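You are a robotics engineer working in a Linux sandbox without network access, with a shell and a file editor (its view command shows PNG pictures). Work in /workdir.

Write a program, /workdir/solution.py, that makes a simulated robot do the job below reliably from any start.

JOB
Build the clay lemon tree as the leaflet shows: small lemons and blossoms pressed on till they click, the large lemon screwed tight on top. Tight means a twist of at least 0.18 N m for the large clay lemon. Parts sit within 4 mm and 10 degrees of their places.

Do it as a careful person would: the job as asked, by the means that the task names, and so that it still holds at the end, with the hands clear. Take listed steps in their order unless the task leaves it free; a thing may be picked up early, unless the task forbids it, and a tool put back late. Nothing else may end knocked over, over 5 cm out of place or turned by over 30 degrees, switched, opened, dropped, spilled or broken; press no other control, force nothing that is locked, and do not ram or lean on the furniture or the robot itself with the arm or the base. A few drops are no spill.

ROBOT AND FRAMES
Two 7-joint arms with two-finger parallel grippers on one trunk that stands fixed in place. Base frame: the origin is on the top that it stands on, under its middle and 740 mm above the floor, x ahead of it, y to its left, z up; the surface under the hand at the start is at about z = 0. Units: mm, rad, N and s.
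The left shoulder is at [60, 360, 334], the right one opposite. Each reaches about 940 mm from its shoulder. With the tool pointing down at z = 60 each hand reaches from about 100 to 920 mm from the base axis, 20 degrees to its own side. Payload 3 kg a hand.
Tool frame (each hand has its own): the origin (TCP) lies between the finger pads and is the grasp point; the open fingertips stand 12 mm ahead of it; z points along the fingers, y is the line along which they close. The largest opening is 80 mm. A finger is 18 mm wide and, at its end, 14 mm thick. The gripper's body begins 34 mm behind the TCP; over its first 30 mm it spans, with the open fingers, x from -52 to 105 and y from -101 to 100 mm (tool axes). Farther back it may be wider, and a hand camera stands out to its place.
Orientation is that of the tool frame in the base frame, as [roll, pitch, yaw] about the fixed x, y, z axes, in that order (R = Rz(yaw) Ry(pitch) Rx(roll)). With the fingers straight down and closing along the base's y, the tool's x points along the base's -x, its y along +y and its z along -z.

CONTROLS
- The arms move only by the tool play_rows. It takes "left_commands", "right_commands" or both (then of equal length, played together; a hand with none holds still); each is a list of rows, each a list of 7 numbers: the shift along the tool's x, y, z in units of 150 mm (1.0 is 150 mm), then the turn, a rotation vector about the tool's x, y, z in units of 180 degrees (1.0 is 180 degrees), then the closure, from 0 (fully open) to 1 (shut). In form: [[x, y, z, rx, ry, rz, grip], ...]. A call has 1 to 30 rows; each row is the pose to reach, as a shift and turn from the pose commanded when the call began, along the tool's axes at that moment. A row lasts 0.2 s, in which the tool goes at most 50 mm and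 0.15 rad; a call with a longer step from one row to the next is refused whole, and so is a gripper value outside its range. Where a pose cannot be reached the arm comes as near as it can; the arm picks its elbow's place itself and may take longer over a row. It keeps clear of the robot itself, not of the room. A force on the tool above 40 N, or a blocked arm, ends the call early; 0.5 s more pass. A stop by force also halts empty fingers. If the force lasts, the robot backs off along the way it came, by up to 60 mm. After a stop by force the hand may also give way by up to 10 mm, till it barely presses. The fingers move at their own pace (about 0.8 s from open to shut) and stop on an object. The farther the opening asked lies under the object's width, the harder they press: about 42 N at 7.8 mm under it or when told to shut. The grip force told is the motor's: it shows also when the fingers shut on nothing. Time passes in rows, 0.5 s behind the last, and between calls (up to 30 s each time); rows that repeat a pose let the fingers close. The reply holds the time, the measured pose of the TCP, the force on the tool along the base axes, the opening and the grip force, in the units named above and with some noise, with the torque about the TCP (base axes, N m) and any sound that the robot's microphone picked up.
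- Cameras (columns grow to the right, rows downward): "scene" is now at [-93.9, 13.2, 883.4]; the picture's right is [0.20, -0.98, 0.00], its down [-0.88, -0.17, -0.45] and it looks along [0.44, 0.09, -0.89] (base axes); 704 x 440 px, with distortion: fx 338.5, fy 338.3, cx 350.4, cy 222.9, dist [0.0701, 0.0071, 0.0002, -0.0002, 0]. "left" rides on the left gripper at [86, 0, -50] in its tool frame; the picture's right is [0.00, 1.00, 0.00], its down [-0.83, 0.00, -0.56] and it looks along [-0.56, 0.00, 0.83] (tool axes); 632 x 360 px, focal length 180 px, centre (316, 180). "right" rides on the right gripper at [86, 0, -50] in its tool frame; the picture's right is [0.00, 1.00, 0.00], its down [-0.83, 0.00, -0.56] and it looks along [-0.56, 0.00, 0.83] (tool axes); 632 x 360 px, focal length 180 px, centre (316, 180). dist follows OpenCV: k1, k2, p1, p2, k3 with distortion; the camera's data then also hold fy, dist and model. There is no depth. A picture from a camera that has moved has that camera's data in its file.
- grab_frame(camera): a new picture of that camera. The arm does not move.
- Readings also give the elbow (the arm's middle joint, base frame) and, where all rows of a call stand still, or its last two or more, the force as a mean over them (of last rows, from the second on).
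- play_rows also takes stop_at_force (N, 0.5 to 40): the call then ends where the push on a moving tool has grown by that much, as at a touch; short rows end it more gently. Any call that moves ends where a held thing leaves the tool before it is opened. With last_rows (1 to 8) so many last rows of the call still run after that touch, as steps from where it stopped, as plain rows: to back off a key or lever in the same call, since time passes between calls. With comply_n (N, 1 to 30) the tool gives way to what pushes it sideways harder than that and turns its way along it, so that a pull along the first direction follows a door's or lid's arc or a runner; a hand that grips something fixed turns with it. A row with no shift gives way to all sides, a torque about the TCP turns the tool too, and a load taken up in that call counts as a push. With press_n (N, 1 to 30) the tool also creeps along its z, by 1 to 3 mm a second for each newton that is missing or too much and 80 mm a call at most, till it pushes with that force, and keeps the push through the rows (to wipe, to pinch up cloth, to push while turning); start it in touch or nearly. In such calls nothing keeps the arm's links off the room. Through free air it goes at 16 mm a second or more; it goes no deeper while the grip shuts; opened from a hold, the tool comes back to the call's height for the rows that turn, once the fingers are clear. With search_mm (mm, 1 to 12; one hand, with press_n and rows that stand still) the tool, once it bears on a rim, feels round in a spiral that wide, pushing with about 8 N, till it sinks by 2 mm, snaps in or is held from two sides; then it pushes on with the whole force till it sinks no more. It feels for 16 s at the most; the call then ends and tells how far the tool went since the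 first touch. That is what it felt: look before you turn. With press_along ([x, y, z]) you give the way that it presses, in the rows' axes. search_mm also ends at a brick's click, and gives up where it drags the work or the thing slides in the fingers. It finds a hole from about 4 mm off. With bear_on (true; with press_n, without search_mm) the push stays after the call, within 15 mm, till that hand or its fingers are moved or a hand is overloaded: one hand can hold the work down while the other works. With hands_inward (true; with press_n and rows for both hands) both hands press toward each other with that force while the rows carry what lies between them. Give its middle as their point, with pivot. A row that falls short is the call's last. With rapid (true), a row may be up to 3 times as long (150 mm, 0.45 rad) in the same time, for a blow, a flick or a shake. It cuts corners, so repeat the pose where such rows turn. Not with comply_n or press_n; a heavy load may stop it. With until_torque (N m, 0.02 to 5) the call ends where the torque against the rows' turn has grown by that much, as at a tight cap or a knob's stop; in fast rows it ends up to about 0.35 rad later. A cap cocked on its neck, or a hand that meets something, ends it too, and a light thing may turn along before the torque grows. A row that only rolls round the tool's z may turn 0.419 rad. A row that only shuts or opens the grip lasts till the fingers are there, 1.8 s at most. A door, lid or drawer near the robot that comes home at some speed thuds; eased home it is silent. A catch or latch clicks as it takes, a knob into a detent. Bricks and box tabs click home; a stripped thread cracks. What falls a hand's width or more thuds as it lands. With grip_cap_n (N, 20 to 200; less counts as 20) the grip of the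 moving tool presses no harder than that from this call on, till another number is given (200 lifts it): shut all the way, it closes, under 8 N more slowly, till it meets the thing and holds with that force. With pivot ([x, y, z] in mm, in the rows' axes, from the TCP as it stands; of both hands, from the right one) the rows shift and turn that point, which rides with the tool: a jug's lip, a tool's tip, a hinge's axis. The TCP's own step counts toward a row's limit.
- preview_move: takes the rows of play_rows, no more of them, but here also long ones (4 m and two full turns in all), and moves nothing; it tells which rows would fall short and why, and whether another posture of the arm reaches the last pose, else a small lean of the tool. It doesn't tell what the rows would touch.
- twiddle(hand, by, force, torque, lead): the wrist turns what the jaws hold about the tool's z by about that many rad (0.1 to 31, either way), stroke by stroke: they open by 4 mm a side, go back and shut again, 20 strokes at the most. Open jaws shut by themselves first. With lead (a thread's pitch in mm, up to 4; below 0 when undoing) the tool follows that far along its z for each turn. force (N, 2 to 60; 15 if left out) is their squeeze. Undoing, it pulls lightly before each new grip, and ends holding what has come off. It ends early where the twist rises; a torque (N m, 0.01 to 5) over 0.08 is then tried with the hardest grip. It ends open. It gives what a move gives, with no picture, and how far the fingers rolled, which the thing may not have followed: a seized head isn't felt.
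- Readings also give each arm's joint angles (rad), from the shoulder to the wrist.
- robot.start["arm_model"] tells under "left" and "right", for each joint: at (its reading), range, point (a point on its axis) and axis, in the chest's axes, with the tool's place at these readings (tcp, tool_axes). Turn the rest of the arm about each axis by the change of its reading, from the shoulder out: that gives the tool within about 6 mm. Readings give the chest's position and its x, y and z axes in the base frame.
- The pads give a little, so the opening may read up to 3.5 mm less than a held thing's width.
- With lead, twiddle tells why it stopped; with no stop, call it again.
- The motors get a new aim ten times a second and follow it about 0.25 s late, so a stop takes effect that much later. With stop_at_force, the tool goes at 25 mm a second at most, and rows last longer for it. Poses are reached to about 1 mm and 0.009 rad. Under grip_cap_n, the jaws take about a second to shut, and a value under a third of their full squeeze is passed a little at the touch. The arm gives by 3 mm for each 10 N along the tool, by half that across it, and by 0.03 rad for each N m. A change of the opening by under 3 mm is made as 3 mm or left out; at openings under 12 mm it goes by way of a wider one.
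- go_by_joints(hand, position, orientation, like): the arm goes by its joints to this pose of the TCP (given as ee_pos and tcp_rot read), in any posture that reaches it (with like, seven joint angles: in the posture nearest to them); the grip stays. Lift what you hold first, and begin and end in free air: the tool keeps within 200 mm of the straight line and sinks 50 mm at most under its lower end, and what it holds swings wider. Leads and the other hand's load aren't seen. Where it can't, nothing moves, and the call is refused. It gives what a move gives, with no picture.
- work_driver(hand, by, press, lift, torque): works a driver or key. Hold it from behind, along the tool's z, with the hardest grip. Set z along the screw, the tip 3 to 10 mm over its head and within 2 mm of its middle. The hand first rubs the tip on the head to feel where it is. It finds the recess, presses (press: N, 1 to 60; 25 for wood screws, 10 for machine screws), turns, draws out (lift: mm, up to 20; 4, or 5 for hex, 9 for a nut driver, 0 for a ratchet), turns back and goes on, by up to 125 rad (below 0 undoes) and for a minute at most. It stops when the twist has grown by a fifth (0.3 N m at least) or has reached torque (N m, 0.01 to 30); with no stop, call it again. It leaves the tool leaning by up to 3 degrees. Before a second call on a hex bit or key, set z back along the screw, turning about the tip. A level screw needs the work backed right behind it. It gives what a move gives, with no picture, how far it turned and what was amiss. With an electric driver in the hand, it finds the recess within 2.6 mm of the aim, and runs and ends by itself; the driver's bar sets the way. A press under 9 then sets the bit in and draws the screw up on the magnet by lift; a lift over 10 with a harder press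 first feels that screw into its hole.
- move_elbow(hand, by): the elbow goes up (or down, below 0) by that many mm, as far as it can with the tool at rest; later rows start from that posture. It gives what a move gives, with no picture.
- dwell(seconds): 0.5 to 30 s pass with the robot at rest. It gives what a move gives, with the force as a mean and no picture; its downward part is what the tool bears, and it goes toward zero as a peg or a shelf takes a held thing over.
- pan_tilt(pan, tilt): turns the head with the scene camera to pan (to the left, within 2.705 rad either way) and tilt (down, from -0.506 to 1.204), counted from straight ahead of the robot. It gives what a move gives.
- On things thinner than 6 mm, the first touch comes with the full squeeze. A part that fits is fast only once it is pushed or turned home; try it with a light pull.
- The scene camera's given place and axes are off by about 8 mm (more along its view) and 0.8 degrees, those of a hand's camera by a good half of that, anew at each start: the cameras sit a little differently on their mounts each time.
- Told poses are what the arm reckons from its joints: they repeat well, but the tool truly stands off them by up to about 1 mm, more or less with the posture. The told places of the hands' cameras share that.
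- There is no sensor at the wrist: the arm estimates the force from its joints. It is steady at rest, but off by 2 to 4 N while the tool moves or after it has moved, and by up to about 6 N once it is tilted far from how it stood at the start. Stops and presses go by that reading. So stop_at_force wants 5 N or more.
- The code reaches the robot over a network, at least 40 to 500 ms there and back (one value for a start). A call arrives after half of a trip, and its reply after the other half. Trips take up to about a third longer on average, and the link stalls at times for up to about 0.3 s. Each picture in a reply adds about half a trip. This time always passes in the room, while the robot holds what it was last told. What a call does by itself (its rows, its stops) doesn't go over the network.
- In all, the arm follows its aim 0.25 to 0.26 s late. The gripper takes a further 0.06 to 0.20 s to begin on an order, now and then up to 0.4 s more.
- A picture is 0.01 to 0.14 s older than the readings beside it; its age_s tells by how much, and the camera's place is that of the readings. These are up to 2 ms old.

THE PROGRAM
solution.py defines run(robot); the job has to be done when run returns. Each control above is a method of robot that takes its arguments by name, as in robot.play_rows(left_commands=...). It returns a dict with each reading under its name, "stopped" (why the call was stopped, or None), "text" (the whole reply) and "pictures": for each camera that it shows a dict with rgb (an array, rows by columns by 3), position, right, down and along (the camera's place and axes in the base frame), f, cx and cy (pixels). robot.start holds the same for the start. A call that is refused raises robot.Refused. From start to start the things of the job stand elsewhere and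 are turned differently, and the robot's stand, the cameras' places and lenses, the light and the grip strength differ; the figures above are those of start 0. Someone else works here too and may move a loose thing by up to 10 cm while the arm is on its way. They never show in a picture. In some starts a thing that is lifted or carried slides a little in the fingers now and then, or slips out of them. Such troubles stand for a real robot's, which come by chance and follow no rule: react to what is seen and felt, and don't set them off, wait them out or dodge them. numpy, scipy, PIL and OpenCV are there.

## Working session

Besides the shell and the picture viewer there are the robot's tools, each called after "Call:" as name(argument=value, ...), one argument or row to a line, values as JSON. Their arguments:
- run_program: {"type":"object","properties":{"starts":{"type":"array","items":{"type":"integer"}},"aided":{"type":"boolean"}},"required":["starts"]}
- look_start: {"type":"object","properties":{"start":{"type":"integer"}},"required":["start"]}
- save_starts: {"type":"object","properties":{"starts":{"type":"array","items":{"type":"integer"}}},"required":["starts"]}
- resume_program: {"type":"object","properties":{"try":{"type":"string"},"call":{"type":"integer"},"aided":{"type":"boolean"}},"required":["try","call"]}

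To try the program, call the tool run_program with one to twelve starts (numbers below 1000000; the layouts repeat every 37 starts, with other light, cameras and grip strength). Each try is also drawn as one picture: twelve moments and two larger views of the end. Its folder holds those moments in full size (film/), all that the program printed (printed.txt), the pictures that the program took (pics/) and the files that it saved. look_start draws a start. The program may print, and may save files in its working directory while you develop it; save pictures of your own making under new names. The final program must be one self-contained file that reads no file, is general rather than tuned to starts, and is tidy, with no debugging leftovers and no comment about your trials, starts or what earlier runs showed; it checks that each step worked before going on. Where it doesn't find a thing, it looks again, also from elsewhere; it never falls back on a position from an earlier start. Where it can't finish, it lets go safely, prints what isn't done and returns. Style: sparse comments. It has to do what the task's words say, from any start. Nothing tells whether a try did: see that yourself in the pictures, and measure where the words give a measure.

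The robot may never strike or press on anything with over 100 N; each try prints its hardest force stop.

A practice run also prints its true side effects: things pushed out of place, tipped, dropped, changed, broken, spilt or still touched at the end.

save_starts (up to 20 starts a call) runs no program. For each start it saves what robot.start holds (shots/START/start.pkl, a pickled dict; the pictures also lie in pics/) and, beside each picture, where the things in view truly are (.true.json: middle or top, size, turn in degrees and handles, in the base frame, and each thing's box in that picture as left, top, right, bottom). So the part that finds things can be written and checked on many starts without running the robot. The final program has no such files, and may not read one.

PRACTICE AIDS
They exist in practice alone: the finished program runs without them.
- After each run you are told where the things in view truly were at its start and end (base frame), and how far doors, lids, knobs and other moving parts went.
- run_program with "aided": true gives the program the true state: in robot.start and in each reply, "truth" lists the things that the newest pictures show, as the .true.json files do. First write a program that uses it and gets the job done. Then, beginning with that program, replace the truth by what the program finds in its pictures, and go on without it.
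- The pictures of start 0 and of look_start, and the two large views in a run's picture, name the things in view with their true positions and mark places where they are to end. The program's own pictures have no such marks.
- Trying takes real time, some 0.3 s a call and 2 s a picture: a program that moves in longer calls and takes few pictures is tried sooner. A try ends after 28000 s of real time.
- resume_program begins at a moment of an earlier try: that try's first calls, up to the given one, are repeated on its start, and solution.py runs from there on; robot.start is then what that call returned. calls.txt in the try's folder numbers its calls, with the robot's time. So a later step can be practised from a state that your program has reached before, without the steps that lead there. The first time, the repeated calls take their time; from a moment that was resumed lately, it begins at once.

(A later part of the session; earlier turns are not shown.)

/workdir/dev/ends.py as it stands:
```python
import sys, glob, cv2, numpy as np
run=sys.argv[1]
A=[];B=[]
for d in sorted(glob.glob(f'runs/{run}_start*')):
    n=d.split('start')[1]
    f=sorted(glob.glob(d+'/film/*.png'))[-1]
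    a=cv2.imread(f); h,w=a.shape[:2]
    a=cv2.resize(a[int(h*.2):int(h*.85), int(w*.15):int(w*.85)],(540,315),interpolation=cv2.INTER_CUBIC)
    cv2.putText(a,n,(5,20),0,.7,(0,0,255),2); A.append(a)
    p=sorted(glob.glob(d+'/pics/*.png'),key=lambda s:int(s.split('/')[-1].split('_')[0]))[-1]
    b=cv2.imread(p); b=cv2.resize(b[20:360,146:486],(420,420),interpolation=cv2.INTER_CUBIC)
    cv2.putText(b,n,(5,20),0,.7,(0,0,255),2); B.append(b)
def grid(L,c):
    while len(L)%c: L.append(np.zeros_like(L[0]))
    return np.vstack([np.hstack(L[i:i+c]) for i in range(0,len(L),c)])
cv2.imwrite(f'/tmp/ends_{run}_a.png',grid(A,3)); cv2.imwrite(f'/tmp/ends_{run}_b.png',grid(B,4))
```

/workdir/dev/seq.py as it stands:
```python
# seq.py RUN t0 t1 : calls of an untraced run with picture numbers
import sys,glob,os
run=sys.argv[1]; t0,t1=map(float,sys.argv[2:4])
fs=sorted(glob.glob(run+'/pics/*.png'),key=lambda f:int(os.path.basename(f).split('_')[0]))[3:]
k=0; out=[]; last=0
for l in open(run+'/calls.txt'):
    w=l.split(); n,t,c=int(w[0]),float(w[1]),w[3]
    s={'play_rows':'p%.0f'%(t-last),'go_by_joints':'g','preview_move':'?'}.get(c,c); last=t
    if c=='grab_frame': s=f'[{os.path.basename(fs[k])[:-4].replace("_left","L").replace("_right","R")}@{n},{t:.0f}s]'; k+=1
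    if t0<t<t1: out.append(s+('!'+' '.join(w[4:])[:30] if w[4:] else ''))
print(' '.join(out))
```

View /tmp/m.png

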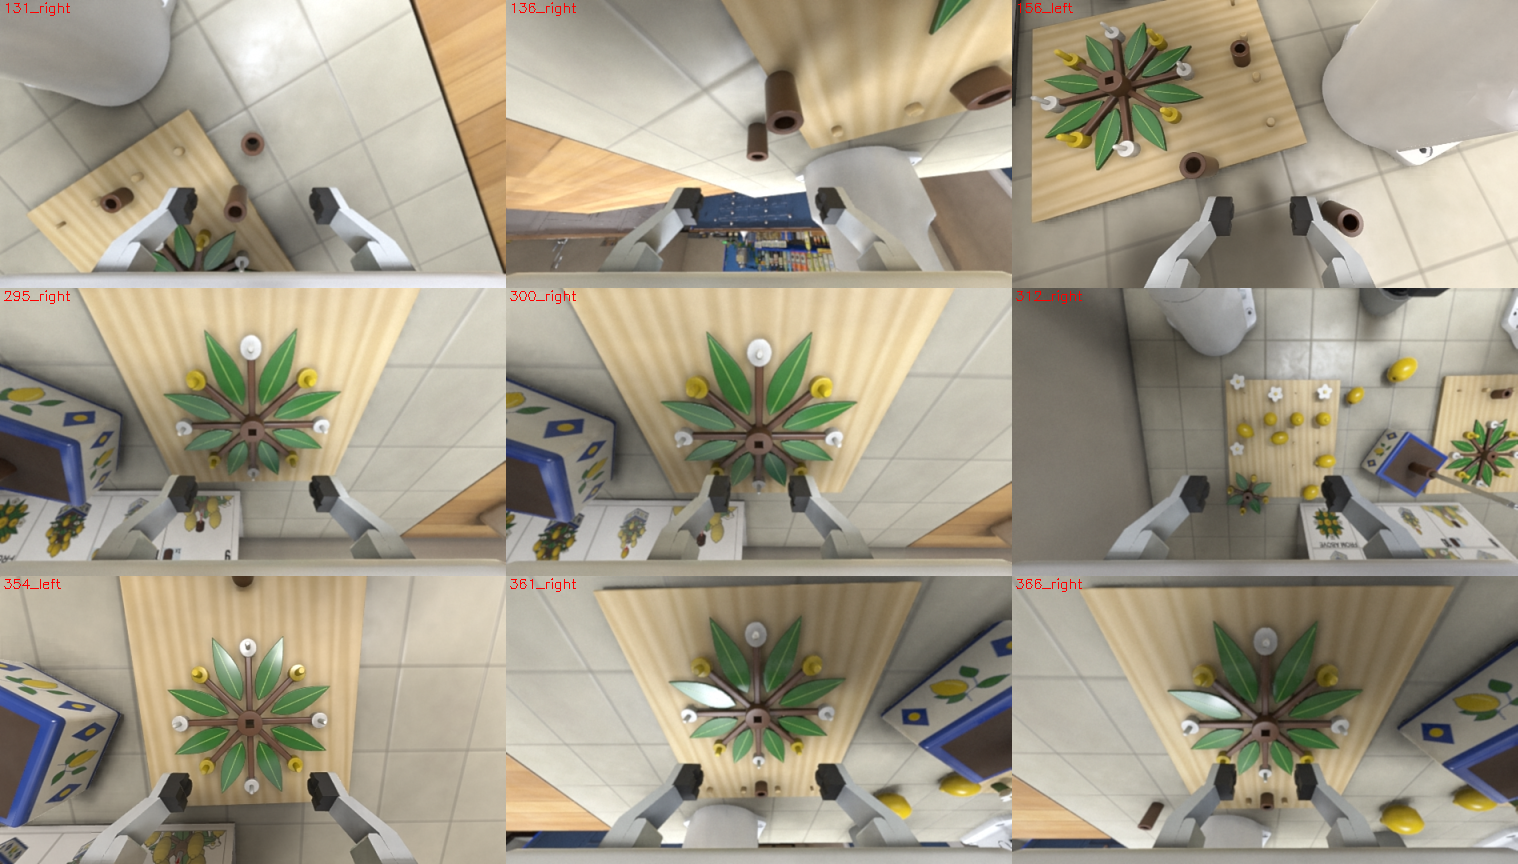

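Call:
run_program(
  starts=[704,706,707,711,715,718,721,724,728,729,733,736],
)

```text
start 704: the program ran to its end; ended at 1767 s after 856 calls; force stops 0; side effects: none; picture: runs/053_start704/film.png
truly, at the start (base frame, mm): majolica pot middle [365.0, 68.0, 100.0], turned 174.0 degrees; long trunk piece middle [296.0, 443.0, 11.0], turned -9.0 degrees; long trunk piece middle [217.0, 324.0, 27.0], turned -91.0 degrees; short trunk piece middle [366.0, 431.0, 11.0], turned 5.0 degrees; large leafy branch middle [369.0, 293.0, 19.0], turned -91.0 degrees; small leafy branch middle [424.0, -316.0, 19.0], turned 77.0 degrees; small clay lemon middle [447.0, -85.0, 25.0], turned 77.0 degrees; small clay lemon middle [270.0, -178.0, 31.0], turned -90.0 degrees; small clay lemon middle [270.0, -236.0, 31.0], turned -90.0 degrees; small clay lemon middle [270.0, -294.0, 31.0], turned -90.0 degrees; white clay blossom middle [200.0, -83.0, 20.0], turned 85.0 degrees; white clay blossom middle [212.0, -178.0, 20.0], turned -90.0 degrees; white clay blossom middle [212.0, -236.0, 20.0], turned -90.0 degrees; white clay blossom middle [220.0, -312.0, 20.0], turned -33.0 degrees; small clay lemon middle [328.0, -120.0, 31.0], turned -90.0 degrees; small clay lemon middle [241.0, -140.0, 24.0], turned -130.0 degrees
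truly, at the end (base frame, mm): majolica pot middle [365.0, 68.0, 100.0], turned 173.0 degrees; long trunk piece middle [365.0, 68.0, 132.0], turned -52.0 degrees; short trunk piece middle [365.0, 69.0, 177.0], turned -138.0 degrees; large leafy branch middle [365.0, 68.0, 106.0], turned -97.0 degrees; small leafy branch middle [365.0, 68.0, 160.0], turned 84.0 degrees; small clay lemon middle [319.0, 73.0, 181.0], turned -164.0 degrees; small clay lemon middle [409.0, 13.0, 127.0], turned -91.0 degrees; small clay lemon middle [360.0, 23.0, 181.0], turned -105.0 degrees; small clay lemon middle [420.0, 111.0, 127.0], turned -120.0 degrees; white clay blossom middle [439.0, 59.0, 116.0], turned 68.0 degrees; white clay blossom middle [374.0, 142.0, 116.0], turned 46.0 degrees; white clay blossom middle [292.0, 77.0, 116.0], turned 149.0 degrees; white clay blossom middle [357.0, -6.0, 116.0], turned -61.0 degrees; small clay lemon middle [322.0, 123.0, 127.0], turned -46.0 degrees; small clay lemon middle [411.0, 64.0, 181.0], turned -121.0 degrees; small clay lemon middle [370.0, 114.0, 181.0], turned -60.0 degrees
Trying again: move stopped: stopped (left hand): the arm was blocked (arm near the robot's body); the commanded pose is now the measured one
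The lemon tree is built.

start 706: the program ran to its end; ended at 1483 s after 736 calls; force stops 0; side effects: none; picture: runs/053_start706/film.png
truly, at the start (base frame, mm): majolica pot middle [319.0, 41.0, 100.0], turned 116.0 degrees; long trunk piece middle [243.0, 271.0, 27.0], turned -141.0 degrees; long trunk piece middle [255.0, 383.0, 27.0], turned 16.0 degrees; short trunk piece middle [324.0, 460.0, 9.0], turned -66.0 degrees; large leafy branch middle [368.0, 303.0, 19.0], turned -90.0 degrees; small leafy branch middle [384.0, -292.0, 19.0], turned -64.0 degrees; small clay lemon middle [270.0, -120.0, 31.0], turned -90.0 degrees; small clay lemon middle [198.0, -126.0, 25.0], turned 80.0 degrees; small clay lemon middle [265.0, -207.0, 25.0], turned 155.0 degrees; small clay lemon middle [270.0, -294.0, 31.0], turned -90.0 degrees; white clay blossom middle [203.0, -61.0, 10.0], turned 42.0 degrees; white clay blossom middle [187.0, -189.0, 20.0], turned 176.0 degrees; white clay blossom middle [212.0, -236.0, 20.0], turned -90.0 degrees; white clay blossom middle [212.0, -294.0, 20.0], turned -90.0 degrees; small clay lemon middle [328.0, -120.0, 31.0], turned -90.0 degrees; small clay lemon middle [436.0, -179.0, 25.0], turned -115.0 degrees
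truly, at the end (base frame, mm): majolica pot middle [319.0, 41.0, 100.0], turned 116.0 degrees; short trunk piece middle [319.0, 41.0, 177.0], turned 34.0 degrees; large leafy branch middle [319.0, 41.0, 106.0], turned -65.0 degrees; small leafy branch middle [319.0, 41.0, 160.0], turned -64.0 degrees; small clay lemon middle [253.0, 65.0, 127.0], turned -77.0 degrees; small clay lemon middle [339.0, -1.0, 181.0], turned -72.0 degrees; small clay lemon middle [277.0, 21.0, 181.0], turned 31.0 degrees; small clay lemon middle [385.0, 17.0, 127.0], turned -120.0 degrees; white clay blossom middle [287.0, 108.0, 116.0], turned 156.0 degrees; white clay blossom middle [351.0, -26.0, 116.0], turned 5.0 degrees; white clay blossom middle [252.0, 10.0, 116.0], turned 168.0 degrees; white clay blossom middle [386.0, 72.0, 116.0], turned -46.0 degrees; small clay lemon middle [295.0, -25.0, 127.0], turned -107.0 degrees; small clay lemon middle [360.0, 61.0, 181.0], turned 45.0 degrees; small clay lemon middle [299.0, 82.0, 181.0], turned -89.0 degrees; small clay lemon middle [343.0, 107.0, 127.0], turned -46.0 degrees
The lemon tree is built.

start 707: the program ran to its end; ended at 1560 s after 782 calls; force stops 0; side effects: none; picture: runs/053_start707/film.png
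truly, at the start (base frame, mm): majolica pot middle [358.0, 79.0, 100.0], turned 162.0 degrees; long trunk piece middle [242.0, 303.0, 27.0], turned 64.0 degrees; long trunk piece middle [312.0, 428.0, 27.0], turned 97.0 degrees; short trunk piece middle [255.0, 374.0, 18.0], turned 106.0 degrees; large leafy branch middle [368.0, 308.0, 19.0], turned -91.0 degrees; small leafy branch middle [418.0, -306.0, 19.0], turned -66.0 degrees; small clay lemon middle [270.0, -120.0, 31.0], turned -90.0 degrees; small clay lemon middle [310.0, -187.0, 24.0], turned -14.0 degrees; small clay lemon middle [302.0, -244.0, 25.0], turned -92.0 degrees; small clay lemon middle [300.0, -296.0, 25.0], turned 143.0 degrees; white clay blossom middle [190.0, -94.0, 20.0], turned -107.0 degrees; white clay blossom middle [145.0, -189.0, 11.0], turned -80.0 degrees; white clay blossom middle [212.0, -236.0, 20.0], turned -90.0 degrees; white clay blossom middle [161.0, -281.0, 10.0], turned 125.0 degrees; small clay lemon middle [349.0, -108.0, 25.0], turned 173.0 degrees; small clay lemon middle [440.0, -181.0, 25.0], turned -144.0 degrees
truly, at the end (base frame, mm): majolica pot middle [358.0, 79.0, 100.0], turned 162.0 degrees; long trunk piece middle [357.0, 78.0, 132.0], turned 51.0 degrees; short trunk piece middle [358.0, 79.0, 177.0], turned 118.0 degrees; large leafy branch middle [358.0, 78.0, 106.0], turned -107.0 degrees; small leafy branch middle [358.0, 79.0, 160.0], turned -19.0 degrees; small clay lemon middle [420.0, 111.0, 127.0], turned -120.0 degrees; small clay lemon middle [314.0, 93.0, 181.0], turned 105.0 degrees; small clay lemon middle [401.0, 64.0, 181.0], turned -76.0 degrees; small clay lemon middle [296.0, 46.0, 127.0], turned -120.0 degrees; white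 clay blossom middle [429.0, 56.0, 116.0], turned 18.0 degrees; white clay blossom middle [287.0, 100.0, 116.0], turned -30.0 degrees; white clay blossom middle [336.0, 8.0, 116.0], turned 107.0 degrees; white clay blossom middle [380.0, 149.0, 116.0], turned -92.0 degrees; small clay lemon middle [373.0, 122.0, 181.0], turned 15.0 degrees; small clay lemon middle [343.0, 35.0, 181.0], turned -62.0 degrees; small clay lemon middle [325.0, 140.0, 127.0], turned 16.0 degrees
The lemon tree is built.

start 711: the program ran to its end; ended at 1313 s after 792 calls; force stops 1, the hardest at 40 N; side effects: none; picture: runs/053_start711/film.png
truly, at the start (base frame, mm): majolica pot middle [369.0, 59.0, 100.0], turned 112.0 degrees; long trunk piece middle [274.0, 417.0, 27.0], turned 17.0 degrees; short trunk piece middle [222.0, 305.0, 18.0], turned -7.0 degrees; large leafy branch middle [368.0, 303.0, 19.0], turned -90.0 degrees; small leafy branch middle [437.0, -292.0, 19.0], turned 47.0 degrees; small clay lemon middle [266.0, -112.0, 31.0], turned -89.0 degrees; small clay lemon middle [185.0, -155.0, 25.0], turned -61.0 degrees; small clay lemon middle [437.0, -161.0, 25.0], turned 16.0 degrees; small clay lemon middle [228.0, -277.0, 24.0], turned 163.0 degrees; white clay blossom middle [167.0, -94.0, 10.0], turned -42.0 degrees; white clay blossom middle [214.0, -210.0, 20.0], turned 162.0 degrees; white clay blossom middle [324.0, -308.0, 20.0], turned -157.0 degrees; white clay blossom middle [198.0, -294.0, 20.0], turned 119.0 degrees; small clay lemon middle [324.0, -111.0, 31.0], turned -89.0 degrees; small clay lemon middle [325.0, -169.0, 31.0], turned -89.0 degrees; small clay lemon middle [446.0, -85.0, 25.0], turned 141.0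 degrees
truly, at the end (base frame, mm): majolica pot middle [369.0, 59.0, 100.0], turned 112.0 degrees; long trunk piece middle [369.0, 58.0, 132.0], turned 173.0 degrees; short trunk piece middle [369.0, 58.0, 177.0], turned -74.0 degrees; large leafy branch middle [370.0, 58.0, 106.0], turned -69.0 degrees; small leafy branch middle [370.0, 58.0, 160.0], turned 22.0 degrees; small clay lemon middle [341.0, -6.0, 127.0], turned -91.0 degrees; small clay lemon middle [412.0, 75.0, 181.0], turned 29.0 degrees; small clay lemon middle [306.0, 87.0, 127.0], turned 89.0 degrees; small clay lemon middle [353.0, 101.0, 181.0], turned -47.0 degrees; white clay blossom middle [343.0, 128.0, 116.0], turned 146.0 degrees; white clay blossom middle [396.0, -11.0, 116.0], turned 110.0 degrees; white clay blossom middle [300.0, 32.0, 116.0], turned 167.0 degrees; white clay blossom middle [439.0, 85.0, 116.0], turned 109.0 degrees; small clay lemon middle [434.0, 30.0, 127.0], turned -45.0 degrees; small clay lemon middle [399.0, 122.0, 127.0], turned -105.0 degrees; small clay lemon middle [327.0, 41.0, 181.0], turned -120.0 degrees
The lemon tree is built.

start 715: the program ran to its end; ended at 1467 s after 809 calls; force stops 0; side effects: none; picture: runs/053_start715/film.png
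truly, at the start (base frame, mm): majolica pot middle [329.0, 46.0, 100.0], turned 168.0 degrees; long trunk piece middle [337.0, 447.0, 11.0], turned 0.0 degrees; long trunk piece middle [216.0, 332.0, 27.0], turned -90.0 degrees; short trunk piece middle [253.0, 274.0, 18.0], turned 40.0 degrees; large leafy branch middle [368.0, 303.0, 19.0], turned -90.0 degrees; small leafy branch middle [404.0, -312.0, 19.0], turned 146.0 degrees; small clay lemon middle [270.0, -120.0, 31.0], turned -90.0 degrees; small clay lemon middle [270.0, -178.0, 31.0], turned -90.0 degrees; small clay lemon middle [270.0, -236.0, 31.0], turned -90.0 degrees; small clay lemon middle [270.0, -294.0, 31.0], turned -90.0 degrees; white clay blossom middle [190.0, -92.0, 20.0], turned -19.0 degrees; white clay blossom middle [145.0, -165.0, 11.0], turned 14.0 degrees; white clay blossom middle [212.0, -236.0, 20.0], turned -90.0 degrees; white clay blossom middle [212.0, -294.0, 20.0], turned -90.0 degrees; small clay lemon middle [452.0, -87.0, 25.0], turned 127.0 degrees; small clay lemon middle [328.0, -178.0, 31.0], turned -90.0 degrees
truly, at the end (base frame, mm): majolica pot middle [329.0, 46.0, 100.0], turned 167.0 degrees; long trunk piece middle [329.0, 46.0, 132.0], turned 16.0 degrees; short trunk piece middle [330.0, 46.0, 177.0], turned 5.0 degrees; large leafy branch middle [330.0, 46.0, 106.0], turned -102.0 degrees; small leafy branch middle [329.0, 45.0, 160.0], turned 167.0 degrees; small clay lemon middle [368.0, -13.0, 127.0], turned -90.0 degrees; small clay lemon middle [389.0, 84.0, 127.0], turned 1.0 degrees; small clay lemon middle [292.0, 105.0, 127.0], turned -150.0 degrees; small clay lemon middle [319.0, 1.0, 181.0], turned -31.0 degrees; white clay blossom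 middle [402.0, 30.0, 116.0], turned 90.0 degrees; white clay blossom middle [257.0, 61.0, 116.0], turned -83.0 degrees; white clay blossom middle [345.0, 118.0, 116.0], turned -132.0 degrees; white clay blossom middle [314.0, -27.0, 116.0], turned -105.0 degrees; small clay lemon middle [284.0, 56.0, 181.0], turned -60.0 degrees; small clay lemon middle [271.0, 8.0, 127.0], turned -60.0 degrees; small clay lemon middle [374.0, 35.0, 181.0], turned -75.0 degrees
Trying again: the short trunk piece is not where it was
The lemon tree is built.

start 718: the program ran to its end; ended at 1440 s after 846 calls; force stops 0; side effects: none; picture: runs/053_start718/film.png
truly, at the start (base frame, mm): majolica pot middle [365.0, 38.0, 100.0], turned -140.0 degrees; long trunk piece middle [223.0, 462.0, 18.0], turned -97.0 degrees; long trunk piece middle [256.0, 340.0, 27.0], turned -132.0 degrees; short trunk piece middle [269.0, 435.0, 13.0], turned -13.0 degrees; large leafy branch middle [400.0, 386.0, 19.0], turned -5.0 degrees; small leafy branch middle [414.0, -314.0, 19.0], turned 148.0 degrees; small clay lemon middle [271.0, -330.0, 25.0], turned 28.0 degrees; small clay lemon middle [438.0, -152.0, 25.0], turned 166.0 degrees; small clay lemon middle [270.0, -236.0, 31.0], turned -90.0 degrees; small clay lemon middle [197.0, -315.0, 25.0], turned -9.0 degrees; white clay blossom middle [162.0, -89.0, 10.0], turned 144.0 degrees; white clay blossom middle [212.0, -178.0, 20.0], turned -90.0 degrees; white clay blossom middle [264.0, -285.0, 20.0], turned -11.0 degrees; white clay blossom middle [259.0, -181.0, 20.0], turned -45.0 degrees; small clay lemon middle [245.0, -110.0, 25.0], turned 87.0 degrees; small clay lemon middle [328.0, -178.0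, 31.0], turned -90.0 degrees
truly, at the end (base frame, mm): majolica pot middle [365.0, 37.0, 100.0], turned -139.0 degrees; long trunk piece middle [366.0, 37.0, 132.0], turned -150.0 degrees; short trunk piece middle [365.0, 37.0, 177.0], turned 26.0 degrees; large leafy branch middle [365.0, 37.0, 106.0], turned -50.0 degrees; small leafy branch middle [365.0, 37.0, 160.0], turned 131.0 degrees; small clay lemon middle [295.0, 43.0, 127.0], turned -148.0 degrees; small clay lemon middle [395.0, 2.0, 181.0], turned -73.0 degrees; small clay lemon middle [371.0, 107.0, 127.0], turned 78.0 degrees; small clay lemon middle [400.0, 67.0, 181.0], turned 30.0 degrees; white clay blossom middle [317.0, 93.0, 116.0], turned 127.0 degrees; white clay blossom middle [421.0, 85.0, 116.0], turned -104.0 degrees; white clay blossom middle [413.0, -19.0, 116.0], turned 166.0 degrees; white clay blossom middle [309.0, -11.0, 116.0], turned -105.0 degrees; small clay lemon middle [330.0, 7.0, 181.0], turned -149.0 degrees; small clay lemon middle [435.0, 31.0, 127.0], turned 16.0 degrees; small clay lemon middle [335.0, 72.0, 181.0], turned 59.0 degrees
The lemon tree is built.

start 721: the program ran to its end; ended at 2224 s after 956 calls; force stops 0; side effects: none; picture: runs/053_start721/film.png
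truly, at the start (base frame, mm): majolica pot middle [309.0, 58.0, 100.0], turned -158.0 degrees; long trunk piece middle [216.0, 390.0, 27.0], turned -90.0 degrees; long trunk piece middle [216.0, 332.0, 27.0], turned -90.0 degrees; short trunk piece middle [234.0, 434.0, 13.0], turned 178.0 degrees; large leafy branch middle [379.0, 400.0, 19.0], turned -33.0 degrees; small leafy branch middle [389.0, -293.0, 19.0], turned -21.0 degrees; small clay lemon middle [223.0, -100.0, 25.0], turned -69.0 degrees; small clay lemon middle [270.0, -178.0, 31.0], turned -90.0 degrees; small clay lemon middle [270.0, -236.0, 31.0], turned -90.0 degrees; small clay lemon middle [381.0, -153.0, 24.0], turned 60.0 degrees; white clay blossom middle [229.0, -349.0, 11.0], turned 90.0 degrees; white clay blossom middle [190.0, -173.0, 20.0], turned -23.0 degrees; white clay blossom middle [189.0, -239.0, 20.0], turned 114.0 degrees; white clay blossom middle [212.0, -294.0, 20.0], turned -90.0 degrees; small clay lemon middle [373.0, -104.0, 25.0], turned 13.0 degrees; small clay lemon middle [328.0, -178.0, 31.0], turned -90.0 degrees
truly, at the end (base frame, mm): majolica pot middle [307.0, 56.0, 100.0], turned -156.0 degrees; short trunk piece middle [307.0, 56.0, 177.0], turned 92.0 degrees; large leafy branch middle [307.0, 55.0, 106.0], turned -156.0 degrees; small leafy branch middle [307.0, 56.0, 160.0], turned 23.0 degrees; small clay lemon middle [349.0, 74.0, 181.0], turned 15.0 degrees; small clay lemon middle [372.0, 30.0, 127.0], turned -148.0 degrees; small clay lemon middle [281.0, -10.0, 127.0], turned -74.0 degrees; small clay lemon middle [289.0, 98.0, 181.0], turned 89.0 degrees; white clay blossom middle [277.0, 123.0, 116.0], turned -22.0 degrees; white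 clay blossom middle [239.0, 26.0, 116.0], turned 59.0 degrees; white clay blossom middle [336.0, -12.0, 116.0], turned 146.0 degrees; white clay blossom middle [375.0, 85.0, 116.0], turned -12.0 degrees; small clay lemon middle [325.0, 13.0, 181.0], turned -61.0 degrees; small clay lemon middle [332.0, 121.0, 127.0], turned 17.0 degrees; small clay lemon middle [265.0, 37.0, 181.0], turned -165.0 degrees; small clay lemon middle [242.0, 81.0, 127.0], turned 94.0 degrees
The lemon tree is built.

start 724: the program ran to its end; ended at 2220 s after 1178 calls; force stops 0; side effects: none; picture: runs/053_start724/film.png
truly, at the start (base frame, mm): majolica pot middle [286.0, 57.0, 100.0], turned 36.0 degrees; long trunk piece middle [234.0, 430.0, 27.0], turned -26.0 degrees; long trunk piece middle [244.0, 323.0, 27.0], turned 108.0 degrees; short trunk piece middle [275.0, 428.0, 18.0], turned 26.0 degrees; large leafy branch middle [391.0, 401.0, 19.0], turned 0.0 degrees; small leafy branch middle [398.0, -271.0, 19.0], turned -90.0 degrees; small clay lemon middle [270.0, -120.0, 31.0], turned -90.0 degrees; small clay lemon middle [270.0, -178.0, 31.0], turned -90.0 degrees; small clay lemon middle [312.0, -282.0, 25.0], turned -6.0 degrees; small clay lemon middle [223.0, -284.0, 25.0], turned -63.0 degrees; white clay blossom middle [171.0, -87.0, 10.0], turned 74.0 degrees; white clay blossom middle [188.0, -188.0, 20.0], turned -63.0 degrees; white clay blossom middle [212.0, -236.0, 20.0], turned -90.0 degrees; white clay blossom middle [442.0, -130.0, 20.0], turned 32.0 degrees; small clay lemon middle [328.0, -120.0, 31.0], turned -90.0 degrees; small clay lemon middle [328.0, -178.0, 31.0], turned -90.0 degrees
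truly, at the end (base frame, mm): majolica pot middle [286.0, 56.0, 100.0], turned 37.0 degrees; long trunk piece middle [286.0, 57.0, 132.0], turned 172.0 degrees; short trunk piece middle [286.0, 56.0, 177.0], turned -163.0 degrees; large leafy branch middle [287.0, 56.0, 106.0], turned 126.0 degrees; small leafy branch middle [286.0, 57.0, 160.0], turned -53.0 degrees; small clay lemon middle [356.0, 46.0, 127.0], turned -30.0 degrees; small clay lemon middle [314.0, 20.0, 181.0], turned 15.0 degrees; small clay lemon middle [249.0, 29.0, 181.0], turned -106.0 degrees; small clay lemon middle [258.0, 93.0, 181.0], turned 60.0 degrees; white clay blossom middle [227.0, 12.0, 116.0], turned -60.0 degrees; white clay blossom middle [331.0, -3.0, 116.0], turned 14.0 degrees; white clay blossom middle [346.0, 100.0, 116.0], turned 0.0 degrees; white clay blossom middle [243.0, 116.0, 116.0], turned 55.0 degrees; small clay lemon middle [276.0, -13.0, 127.0], turned -121.0 degrees; small clay lemon middle [297.0, 126.0, 127.0], turned 150.0 degrees; small clay lemon middle [217.0, 67.0, 127.0], turned -104.0 degrees
Trying again: move stopped: stopped (right hand): the held thing left the tool; the commanded pose is now the measured one
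Trying again: move stopped: stopped (left hand): the held thing left the tool; the commanded pose is now the measured one
Trying again: no small branch was found
The lemon tree is built.

start 728: the program ran to its end; ended at 1159 s after 685 calls; force stops 0; side effects: none; picture: runs/053_start728/film.png
truly, at the start (base frame, mm): majolica pot middle [416.0, -24.0, 100.0], turned 9.0 degrees; long trunk piece middle [302.0, 302.0, 27.0], turned 120.0 degrees; long trunk piece middle [321.0, 361.0, 18.0], turned -154.0 degrees; short trunk piece middle [266.0, 174.0, 18.0], turned -90.0 degrees; large leafy branch middle [418.0, 203.0, 19.0], turned -90.0 degrees; small leafy branch middle [449.0, -394.0, 19.0], turned 21.0 degrees; small clay lemon middle [314.0, -217.0, 31.0], turned -94.0 degrees; small clay lemon middle [478.0, -240.0, 25.0], turned 130.0 degrees; small clay lemon middle [328.0, -355.0, 25.0], turned -83.0 degrees; small clay lemon middle [299.0, -406.0, 25.0], turned 108.0 degrees; white clay blossom middle [256.0, -214.0, 20.0], turned -94.0 degrees; white clay blossom middle [252.0, -272.0, 20.0], turned -94.0 degrees; white clay blossom middle [249.0, -329.0, 20.0], turned -94.0 degrees; white clay blossom middle [245.0, -387.0, 20.0], turned -94.0 degrees; small clay lemon middle [237.0, -117.0, 16.0], turned -103.0 degrees; small clay lemon middle [368.0, -279.0, 31.0], turned -94.0 degrees
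truly, at the end (base frame, mm): majolica pot middle [416.0, -23.0, 100.0], turned 9.0 degrees; long trunk piece middle [416.0, -23.0, 78.0], turned 135.0 degrees; short trunk piece middle [417.0, -23.0, 177.0], turned -66.0 degrees; large leafy branch middle [417.0, -23.0, 106.0], turned -171.0 degrees; small leafy branch middle [416.0, -23.0, 160.0], turned -171.0 degrees; small clay lemon middle [375.0, -80.0, 127.0], turned -35.0 degrees; small clay lemon middle [461.0, -16.0, 181.0], turned 30.0 degrees; small clay lemon middle [370.0, -30.0, 181.0], turned 30.0 degrees; small clay lemon middle [408.0, 22.0, 181.0], turned 32.0 degrees; white clay blossom middle [343.0, -35.0, 116.0], turned -135.0 degrees; white clay blossom middle [428.0, -96.0, 116.0], turned -149.0 degrees; white clay blossom middle [490.0, -12.0, 116.0], turned 16.0 degrees; white clay blossom middle [405.0, 50.0, 116.0], turned -25.0 degrees; small clay lemon middle [360.0, 18.0, 127.0], turned -60.0 degrees; small clay lemon middle [458.0, 33.0, 127.0], turned -81.0 degrees; small clay lemon middle [423.0, -68.0, 181.0], turned -91.0 degrees
The lemon tree is built.

start 729: the program ran to its end; ended at 1300 s after 769 calls; force stops 0; side effects: none; picture: runs/053_start729/film.png
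truly, at the start (base frame, mm): majolica pot middle [365.0, -48.0, 100.0], turned 93.0 degrees; long trunk piece middle [370.0, 359.0, 18.0], turned 124.0 degrees; long trunk piece middle [324.0, 346.0, 18.0], turned -81.0 degrees; short trunk piece middle [266.0, 174.0, 18.0], turned -90.0 degrees; large leafy branch middle [420.0, 194.0, 19.0], turned -91.0 degrees; small leafy branch middle [449.0, -400.0, 19.0], turned 176.0 degrees; small clay lemon middle [320.0, -220.0, 31.0], turned -90.0 degrees; small clay lemon middle [320.0, -278.0, 31.0], turned -90.0 degrees; small clay lemon middle [320.0, -336.0, 31.0], turned -90.0 degrees; small clay lemon middle [320.0, -394.0, 31.0], turned -90.0 degrees; white clay blossom middle [350.0, -460.0, 10.0], turned -56.0 degrees; white clay blossom middle [262.0, -278.0, 20.0], turned -90.0 degrees; white clay blossom middle [262.0, -336.0, 20.0], turned -90.0 degrees; white clay blossom middle [262.0, -394.0, 20.0], turned -90.0 degrees; small clay lemon middle [213.0, -103.0, 15.0], turned -76.0 degrees; small clay lemon middle [493.0, -232.0, 25.0], turned -122.0 degrees
truly, at the end (base frame, mm): majolica pot middle [365.0, -48.0, 100.0], turned 93.0 degrees; short trunk piece middle [365.0, -48.0, 177.0], turned -34.0 degrees; large leafy branch middle [365.0, -48.0, 106.0], turned -86.0 degrees; small leafy branch middle [364.0, -48.0, 160.0], turned 4.0 degrees; small clay lemon middle [410.0, -45.0, 181.0], turned -29.0 degrees; small clay lemon middle [319.0, -101.0, 127.0], turned -45.0 degrees; small clay lemon middle [418.0, -94.0, 127.0], turned -89.0 degrees; small clay lemon middle [411.0, 5.0, 127.0], turned -28.0 degrees; white clay blossom middle [370.0, -122.0, 116.0], turned 131.0 degrees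; white clay blossom middle [360.0, 26.0, 116.0], turned -89.0 degrees; white clay blossom middle [291.0, -53.0, 116.0], turned 75.0 degrees; white clay blossom middle [439.0, -43.0, 116.0], turned -119.0 degrees; small clay lemon middle [319.0, -51.0, 181.0], turned -105.0 degrees; small clay lemon middle [361.0, -2.0, 181.0], turned 59.0 degrees; small clay lemon middle [312.0, -2.0, 127.0], turned -88.0 degrees; small clay lemon middle [368.0, -94.0, 181.0], turned -14.0 degrees
The lemon tree is built.

start 733: the program ran to its end; ended at 1379 s after 713 calls; force stops 0; side effects: none; picture: runs/053_start733/film.png
truly, at the start (base frame, mm): majolica pot middle [378.0, 71.0, 100.0], turned -126.0 degrees; long trunk piece middle [230.0, 383.0, 27.0], turned -78.0 degrees; long trunk piece middle [258.0, 452.0, 18.0], turned -93.0 degrees; short trunk piece middle [223.0, 335.0, 18.0], turned -138.0 degrees; large leafy branch middle [342.0, 288.0, 19.0], turned -92.0 degrees; small leafy branch middle [380.0, -315.0, 19.0], turned -89.0 degrees; small clay lemon middle [242.0, -121.0, 24.0], turned 180.0 degrees; small clay lemon middle [267.0, -177.0, 31.0], turned -87.0 degrees; small clay lemon middle [354.0, -155.0, 24.0], turned 40.0 degrees; small clay lemon middle [274.0, -293.0, 31.0], turned -87.0 degrees; white clay blossom middle [192.0, -90.0, 20.0], turned 14.0 degrees; white clay blossom middle [182.0, -171.0, 20.0], turned -136.0 degrees; white clay blossom middle [213.0, -238.0, 20.0], turned -87.0 degrees; white clay blossom middle [223.0, -322.0, 20.0], turned 149.0 degrees; small clay lemon middle [365.0, -107.0, 25.0], turned 10.0 degrees; small clay lemon middle [539.0, -281.0, 16.0], turned 169.0 degrees
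truly, at the end (base frame, mm): majolica pot middle [378.0, 71.0, 100.0], turned -126.0 degrees; short trunk piece middle [378.0, 72.0, 177.0], turned 155.0 degrees; large leafy branch middle [378.0, 71.0, 106.0], turned -126.0 degrees; small leafy branch middle [378.0, 72.0, 160.0], turned -127.0 degrees; small clay lemon middle [350.0, 35.0, 181.0], turned -106.0 degrees; small clay lemon middle [447.0, 82.0, 127.0], turned -131.0 degrees; small clay lemon middle [405.0, 109.0, 181.0], turned 134.0 degrees; small clay lemon middle [389.0, 2.0, 127.0], turned -29.0 degrees; white clay blossom middle [438.0, 27.0, 116.0], turned -3.0 degrees; white clay blossom middle [334.0, 12.0, 116.0], turned 17.0 degrees; white clay blossom middle [422.0, 131.0, 116.0], turned -90.0 degrees; white clay blossom middle [318.0, 115.0, 116.0], turned 21.0 degrees; small clay lemon middle [309.0, 60.0, 127.0], turned 164.0 degrees; small clay lemon middle [415.0, 44.0, 181.0], turned 149.0 degrees; small clay lemon middle [341.0, 99.0, 181.0], turned 165.0 degrees; small clay lemon middle [367.0, 140.0, 127.0], turned 59.0 degrees
The lemon tree is built.

start 736: the program ran to its end; ended at 1959 s after 939 calls; force stops 0; side effects: none; picture: runs/053_start736/film.png
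truly, at the start (base frame, mm): majolica pot middle [318.0, 70.0, 100.0], turned 101.0 degrees; long trunk piece middle [324.0, 458.0, 18.0], turned 59.0 degrees; long trunk piece middle [216.0, 332.0, 27.0], turned -90.0 degrees; short trunk piece middle [245.0, 451.0, 9.0], turned 59.0 degrees; large leafy branch middle [368.0, 303.0, 19.0], turned -90.0 degrees; small leafy branch middle [367.0, -281.0, 19.0], turned -178.0 degrees; small clay lemon middle [270.0, -120.0, 31.0], turned -90.0 degrees; small clay lemon middle [191.0, -129.0, 25.0], turned -154.0 degrees; small clay lemon middle [270.0, -236.0, 31.0], turned -90.0 degrees; small clay lemon middle [270.0, -294.0, 31.0], turned -90.0 degrees; white clay blossom middle [226.0, -32.0, 11.0], turned -67.0 degrees; white clay blossom middle [188.0, -185.0, 20.0], turned -169.0 degrees; white clay blossom middle [512.0, -277.0, 11.0], turned -120.0 degrees; white clay blossom middle [198.0, -313.0, 20.0], turned -139.0 degrees; small clay lemon middle [328.0, -120.0, 31.0], turned -90.0 degrees; small clay lemon middle [442.0, -124.0, 25.0], turned 10.0 degrees
truly, at the end (base frame, mm): majolica pot middle [318.0, 70.0, 100.0], turned 101.0 degrees; short trunk piece middle [318.0, 70.0, 177.0], turned 161.0 degrees; large leafy branch middle [318.0, 70.0, 106.0], turned -79.0 degrees; small leafy branch middle [318.0, 70.0, 160.0], turned -81.0 degrees; small clay lemon middle [260.0, 110.0, 127.0], turned 149.0 degrees; small clay lemon middle [310.0, 116.0, 181.0], turned 58.0 degrees; small clay lemon middle [325.0, 25.0, 181.0], turned -76.0 degrees; small clay lemon middle [363.0, 78.0, 181.0], turned 75.0 degrees; white clay blossom middle [246.0, 57.0, 116.0], turned -15.0 degrees; white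 clay blossom middle [332.0, -3.0, 116.0], turned 170.0 degrees; white clay blossom middle [305.0, 143.0, 116.0], turned 35.0 degrees; white clay blossom middle [391.0, 84.0, 116.0], turned 168.0 degrees; small clay lemon middle [279.0, 12.0, 127.0], turned -31.0 degrees; small clay lemon middle [272.0, 63.0, 181.0], turned 30.0 degrees; small clay lemon middle [376.0, 31.0, 127.0], turned -76.0 degrees; small clay lemon middle [358.0, 128.0, 127.0], turned 104.0 degrees
Trying again: the blossom is not where it was
The lemon tree is built.
```

```bash
cd /workdir; python dev/ends.py 053; python -c "
import cv2
a=cv2.imread('/tmp/ends_053_a.png');b=cv2.imread('/tmp/ends_053_b.png')
cv2.imwrite('/tmp/ends_053_a.png',cv2.resize(a,None,fx=.75,fy=.75,interpolation=cv2.INTER_AREA));cv2.imwrite('/tmp/ends_053_b.png',cv2.resize(b,None,fx=.75,fy=.75,interpolation=cv2.INTER_AREA))"; grep -v -E "^[0-9]+ [0-9.]+ s [a-z_]+$" runs/053_start7*/calls.txt | head -20; cat runs/053_start711/printed.txt; python dev/seq.py runs/053_start711 150 1400 | sed 's/@[0-9]*,/,/g; s/\(g \)\+/g /g' | fold -w 220
```

```text
The lemon tree is built.
g p1 [136R,188s] g p1 [140R,193s] p11 g ? p1 [151L,215s] p3 p1 p3 g ? p1 [160L,228s] p1 p6 p1 p2 p1 [167L,239s] p20 g p1 [173L,263s] g p1 [177L,269s] p16 g ? p1 [184L,291s] p3 p2 p3 g ? p1 [193L,303s] p3 p2 p2 p2 g p2 [2
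02L,318s] g p1 [208R,327s] p2 g ? p1 [213R,330s] p3 p1 p2 g ? p1 [222R,341s] p2 p2 p1 p1 p4 p1 p2 p1 [232R,354s] p3 g p1 [237R,363s] g p1 [244L,372s] p2 g ? p1 [250L,378s] p3 p2 p3 g ? p1 [258L,388s] p2 p1 p2 p2 p1 p1 p1
 [267L,398s] p3 g p1 [272L,404s] g p1 [275L,409s] p3 g ? p1 [281L,413s] p3 p2 p2 g ? p1 [288L,423s] p2 p2 p2 p2 p1 p1 p1 [296L,433s] p3 g p1 [302L,439s] g p1 [305L,444s] p2 g ? p1 [310L,448s] p3 p2 p3 g ? p1 [319L,459s] 
p2 p2 p2 p2 p1 p1 p1 [327L,469s] p2 g p1 [332L,476s] g p1 [336L,481s] p2 g ? p1 [347R,493s] p3 p2 p3 g ? p1 [357R,512s] p2 p1 p2 p2 p1 p1 p1 [365R,522s] p2 g p1 [373L,537s] g p1 [378L,544s] p2 g ? p1 [384L,550s] p3 p1 p3
 g ? p1 [392L,561s] p2 p1 p2 p2 p2 p1 p1 p1 [402L,574s] p2 g p1 [407L,581s] g p1 [411L,587s] p2 g ? p1 [416L,591s] p3 p1 p2 g ? p1 [425L,602s] p2 p2 p2 p2 p1 p1 p1 [433L,613s] p3 g p1 [438L,620s] g p1 [441L,624s] p3 g ? 
p1 [446L,629s] p3 p1 p3 g ? p1 [455L,641s] p2 p2 p2 p2 p1 p1 p1 [463L,652s] p4 g p1 [468L,660s] g p1 [472L,665s] g p1 [477L,679s] g p1 [481L,684s] p9 g ? p1 [486L,695s] p3 p1 p3 g ? p1 [495L,711s] p3 p2 p1 p2 g p1 [503L,
725s] g p1 [509R,734s] g p1 [512R,738s] p2 g ? p1 [517R,742s] p3 p2 p3 g ? p1 [526R,755s] p2 p1 p2 p2 p1 p1 p1 [534R,765s] g p1 [538R,769s] g p1 [541R,773s] p3 g p1 [546R,782s] g p1 [550R,789s] p3 g ? p1 [556R,794s] p3 p
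1 p3 g ? p1 [564R,806s] p2 p3 p1 p1 p1 [570R,814s] p2 g p2 [575R,821s] g p1 [581L,830s] p2 g ? p1 [587L,834s] p3 p1 p3 g ? p1 [595L,845s] p2 p3 p1 p2 p1 [601L,854s] p2 g p1 [605L,858s] g p1 [608L,863s] p2 g ? p1 [615L,87
1s] p3 p1 p3 g ? p1 [623L,884s] p2 p1 p2 p2 p1 p1 p1 [631L,894s] p3 g p1 [636L,905s] g p1 [639L,909s] p3 g ? p1 [645L,916s] p3 p2 p2 g ? p1 [656L,932s] p2 p1 p2 p1 p1 p1 p1 [664L,941s] p2 g p1 [670L,951s] g p1 [674L,957s
] g p1 [679L,964s] g p1 [684L,971s] p2 g ? p1 [690L,978s] p3 p1 p3 g ? p1 [699L,993s] p2 p2 p2 p2 p2 p1 p1 p1 [708L,1005s] p2 g p1 [713L,1013s] g p1 [716L,1018s] g p1 [719L,1023s] g p1 [722L,1028s] p2 g ? p1 [728L,1034s]
 p3 p2 p2 g ? p1 [736L,1046s] p2 p2 p2 p2 p1 p1 p1 [744L,1057s] p2 g p1 [750R,1069s] g p1 [754R,1074s] p2 g ? p1 [760R,1079s] p3 p1 p2 g ? p1 [769R,1090s] p2 p3 p1 p1 p1 [775R,1098s] p3 g p1 [780R,1106s] g p1 [784R,1112s
] g p1 [787R,1116s] g p1 [790R,1121s] p2 g ? p1 [796R,1128s] p3 p2 p2 g ? p1 [803R,1138s] p3 p1 p1 p3 g p1 [811R,1148s] g p1 [814R,1153s] p3 g ? p1 [820R,1160s] p3 p2 p3 g ? p1 [828R,1173s] p2 p2 p1 p2 p1 p1 [835R,1181s]
 p2 g ? p2 twiddle twiddle twiddle p1 p1 p1 [850L,1310s] g
```

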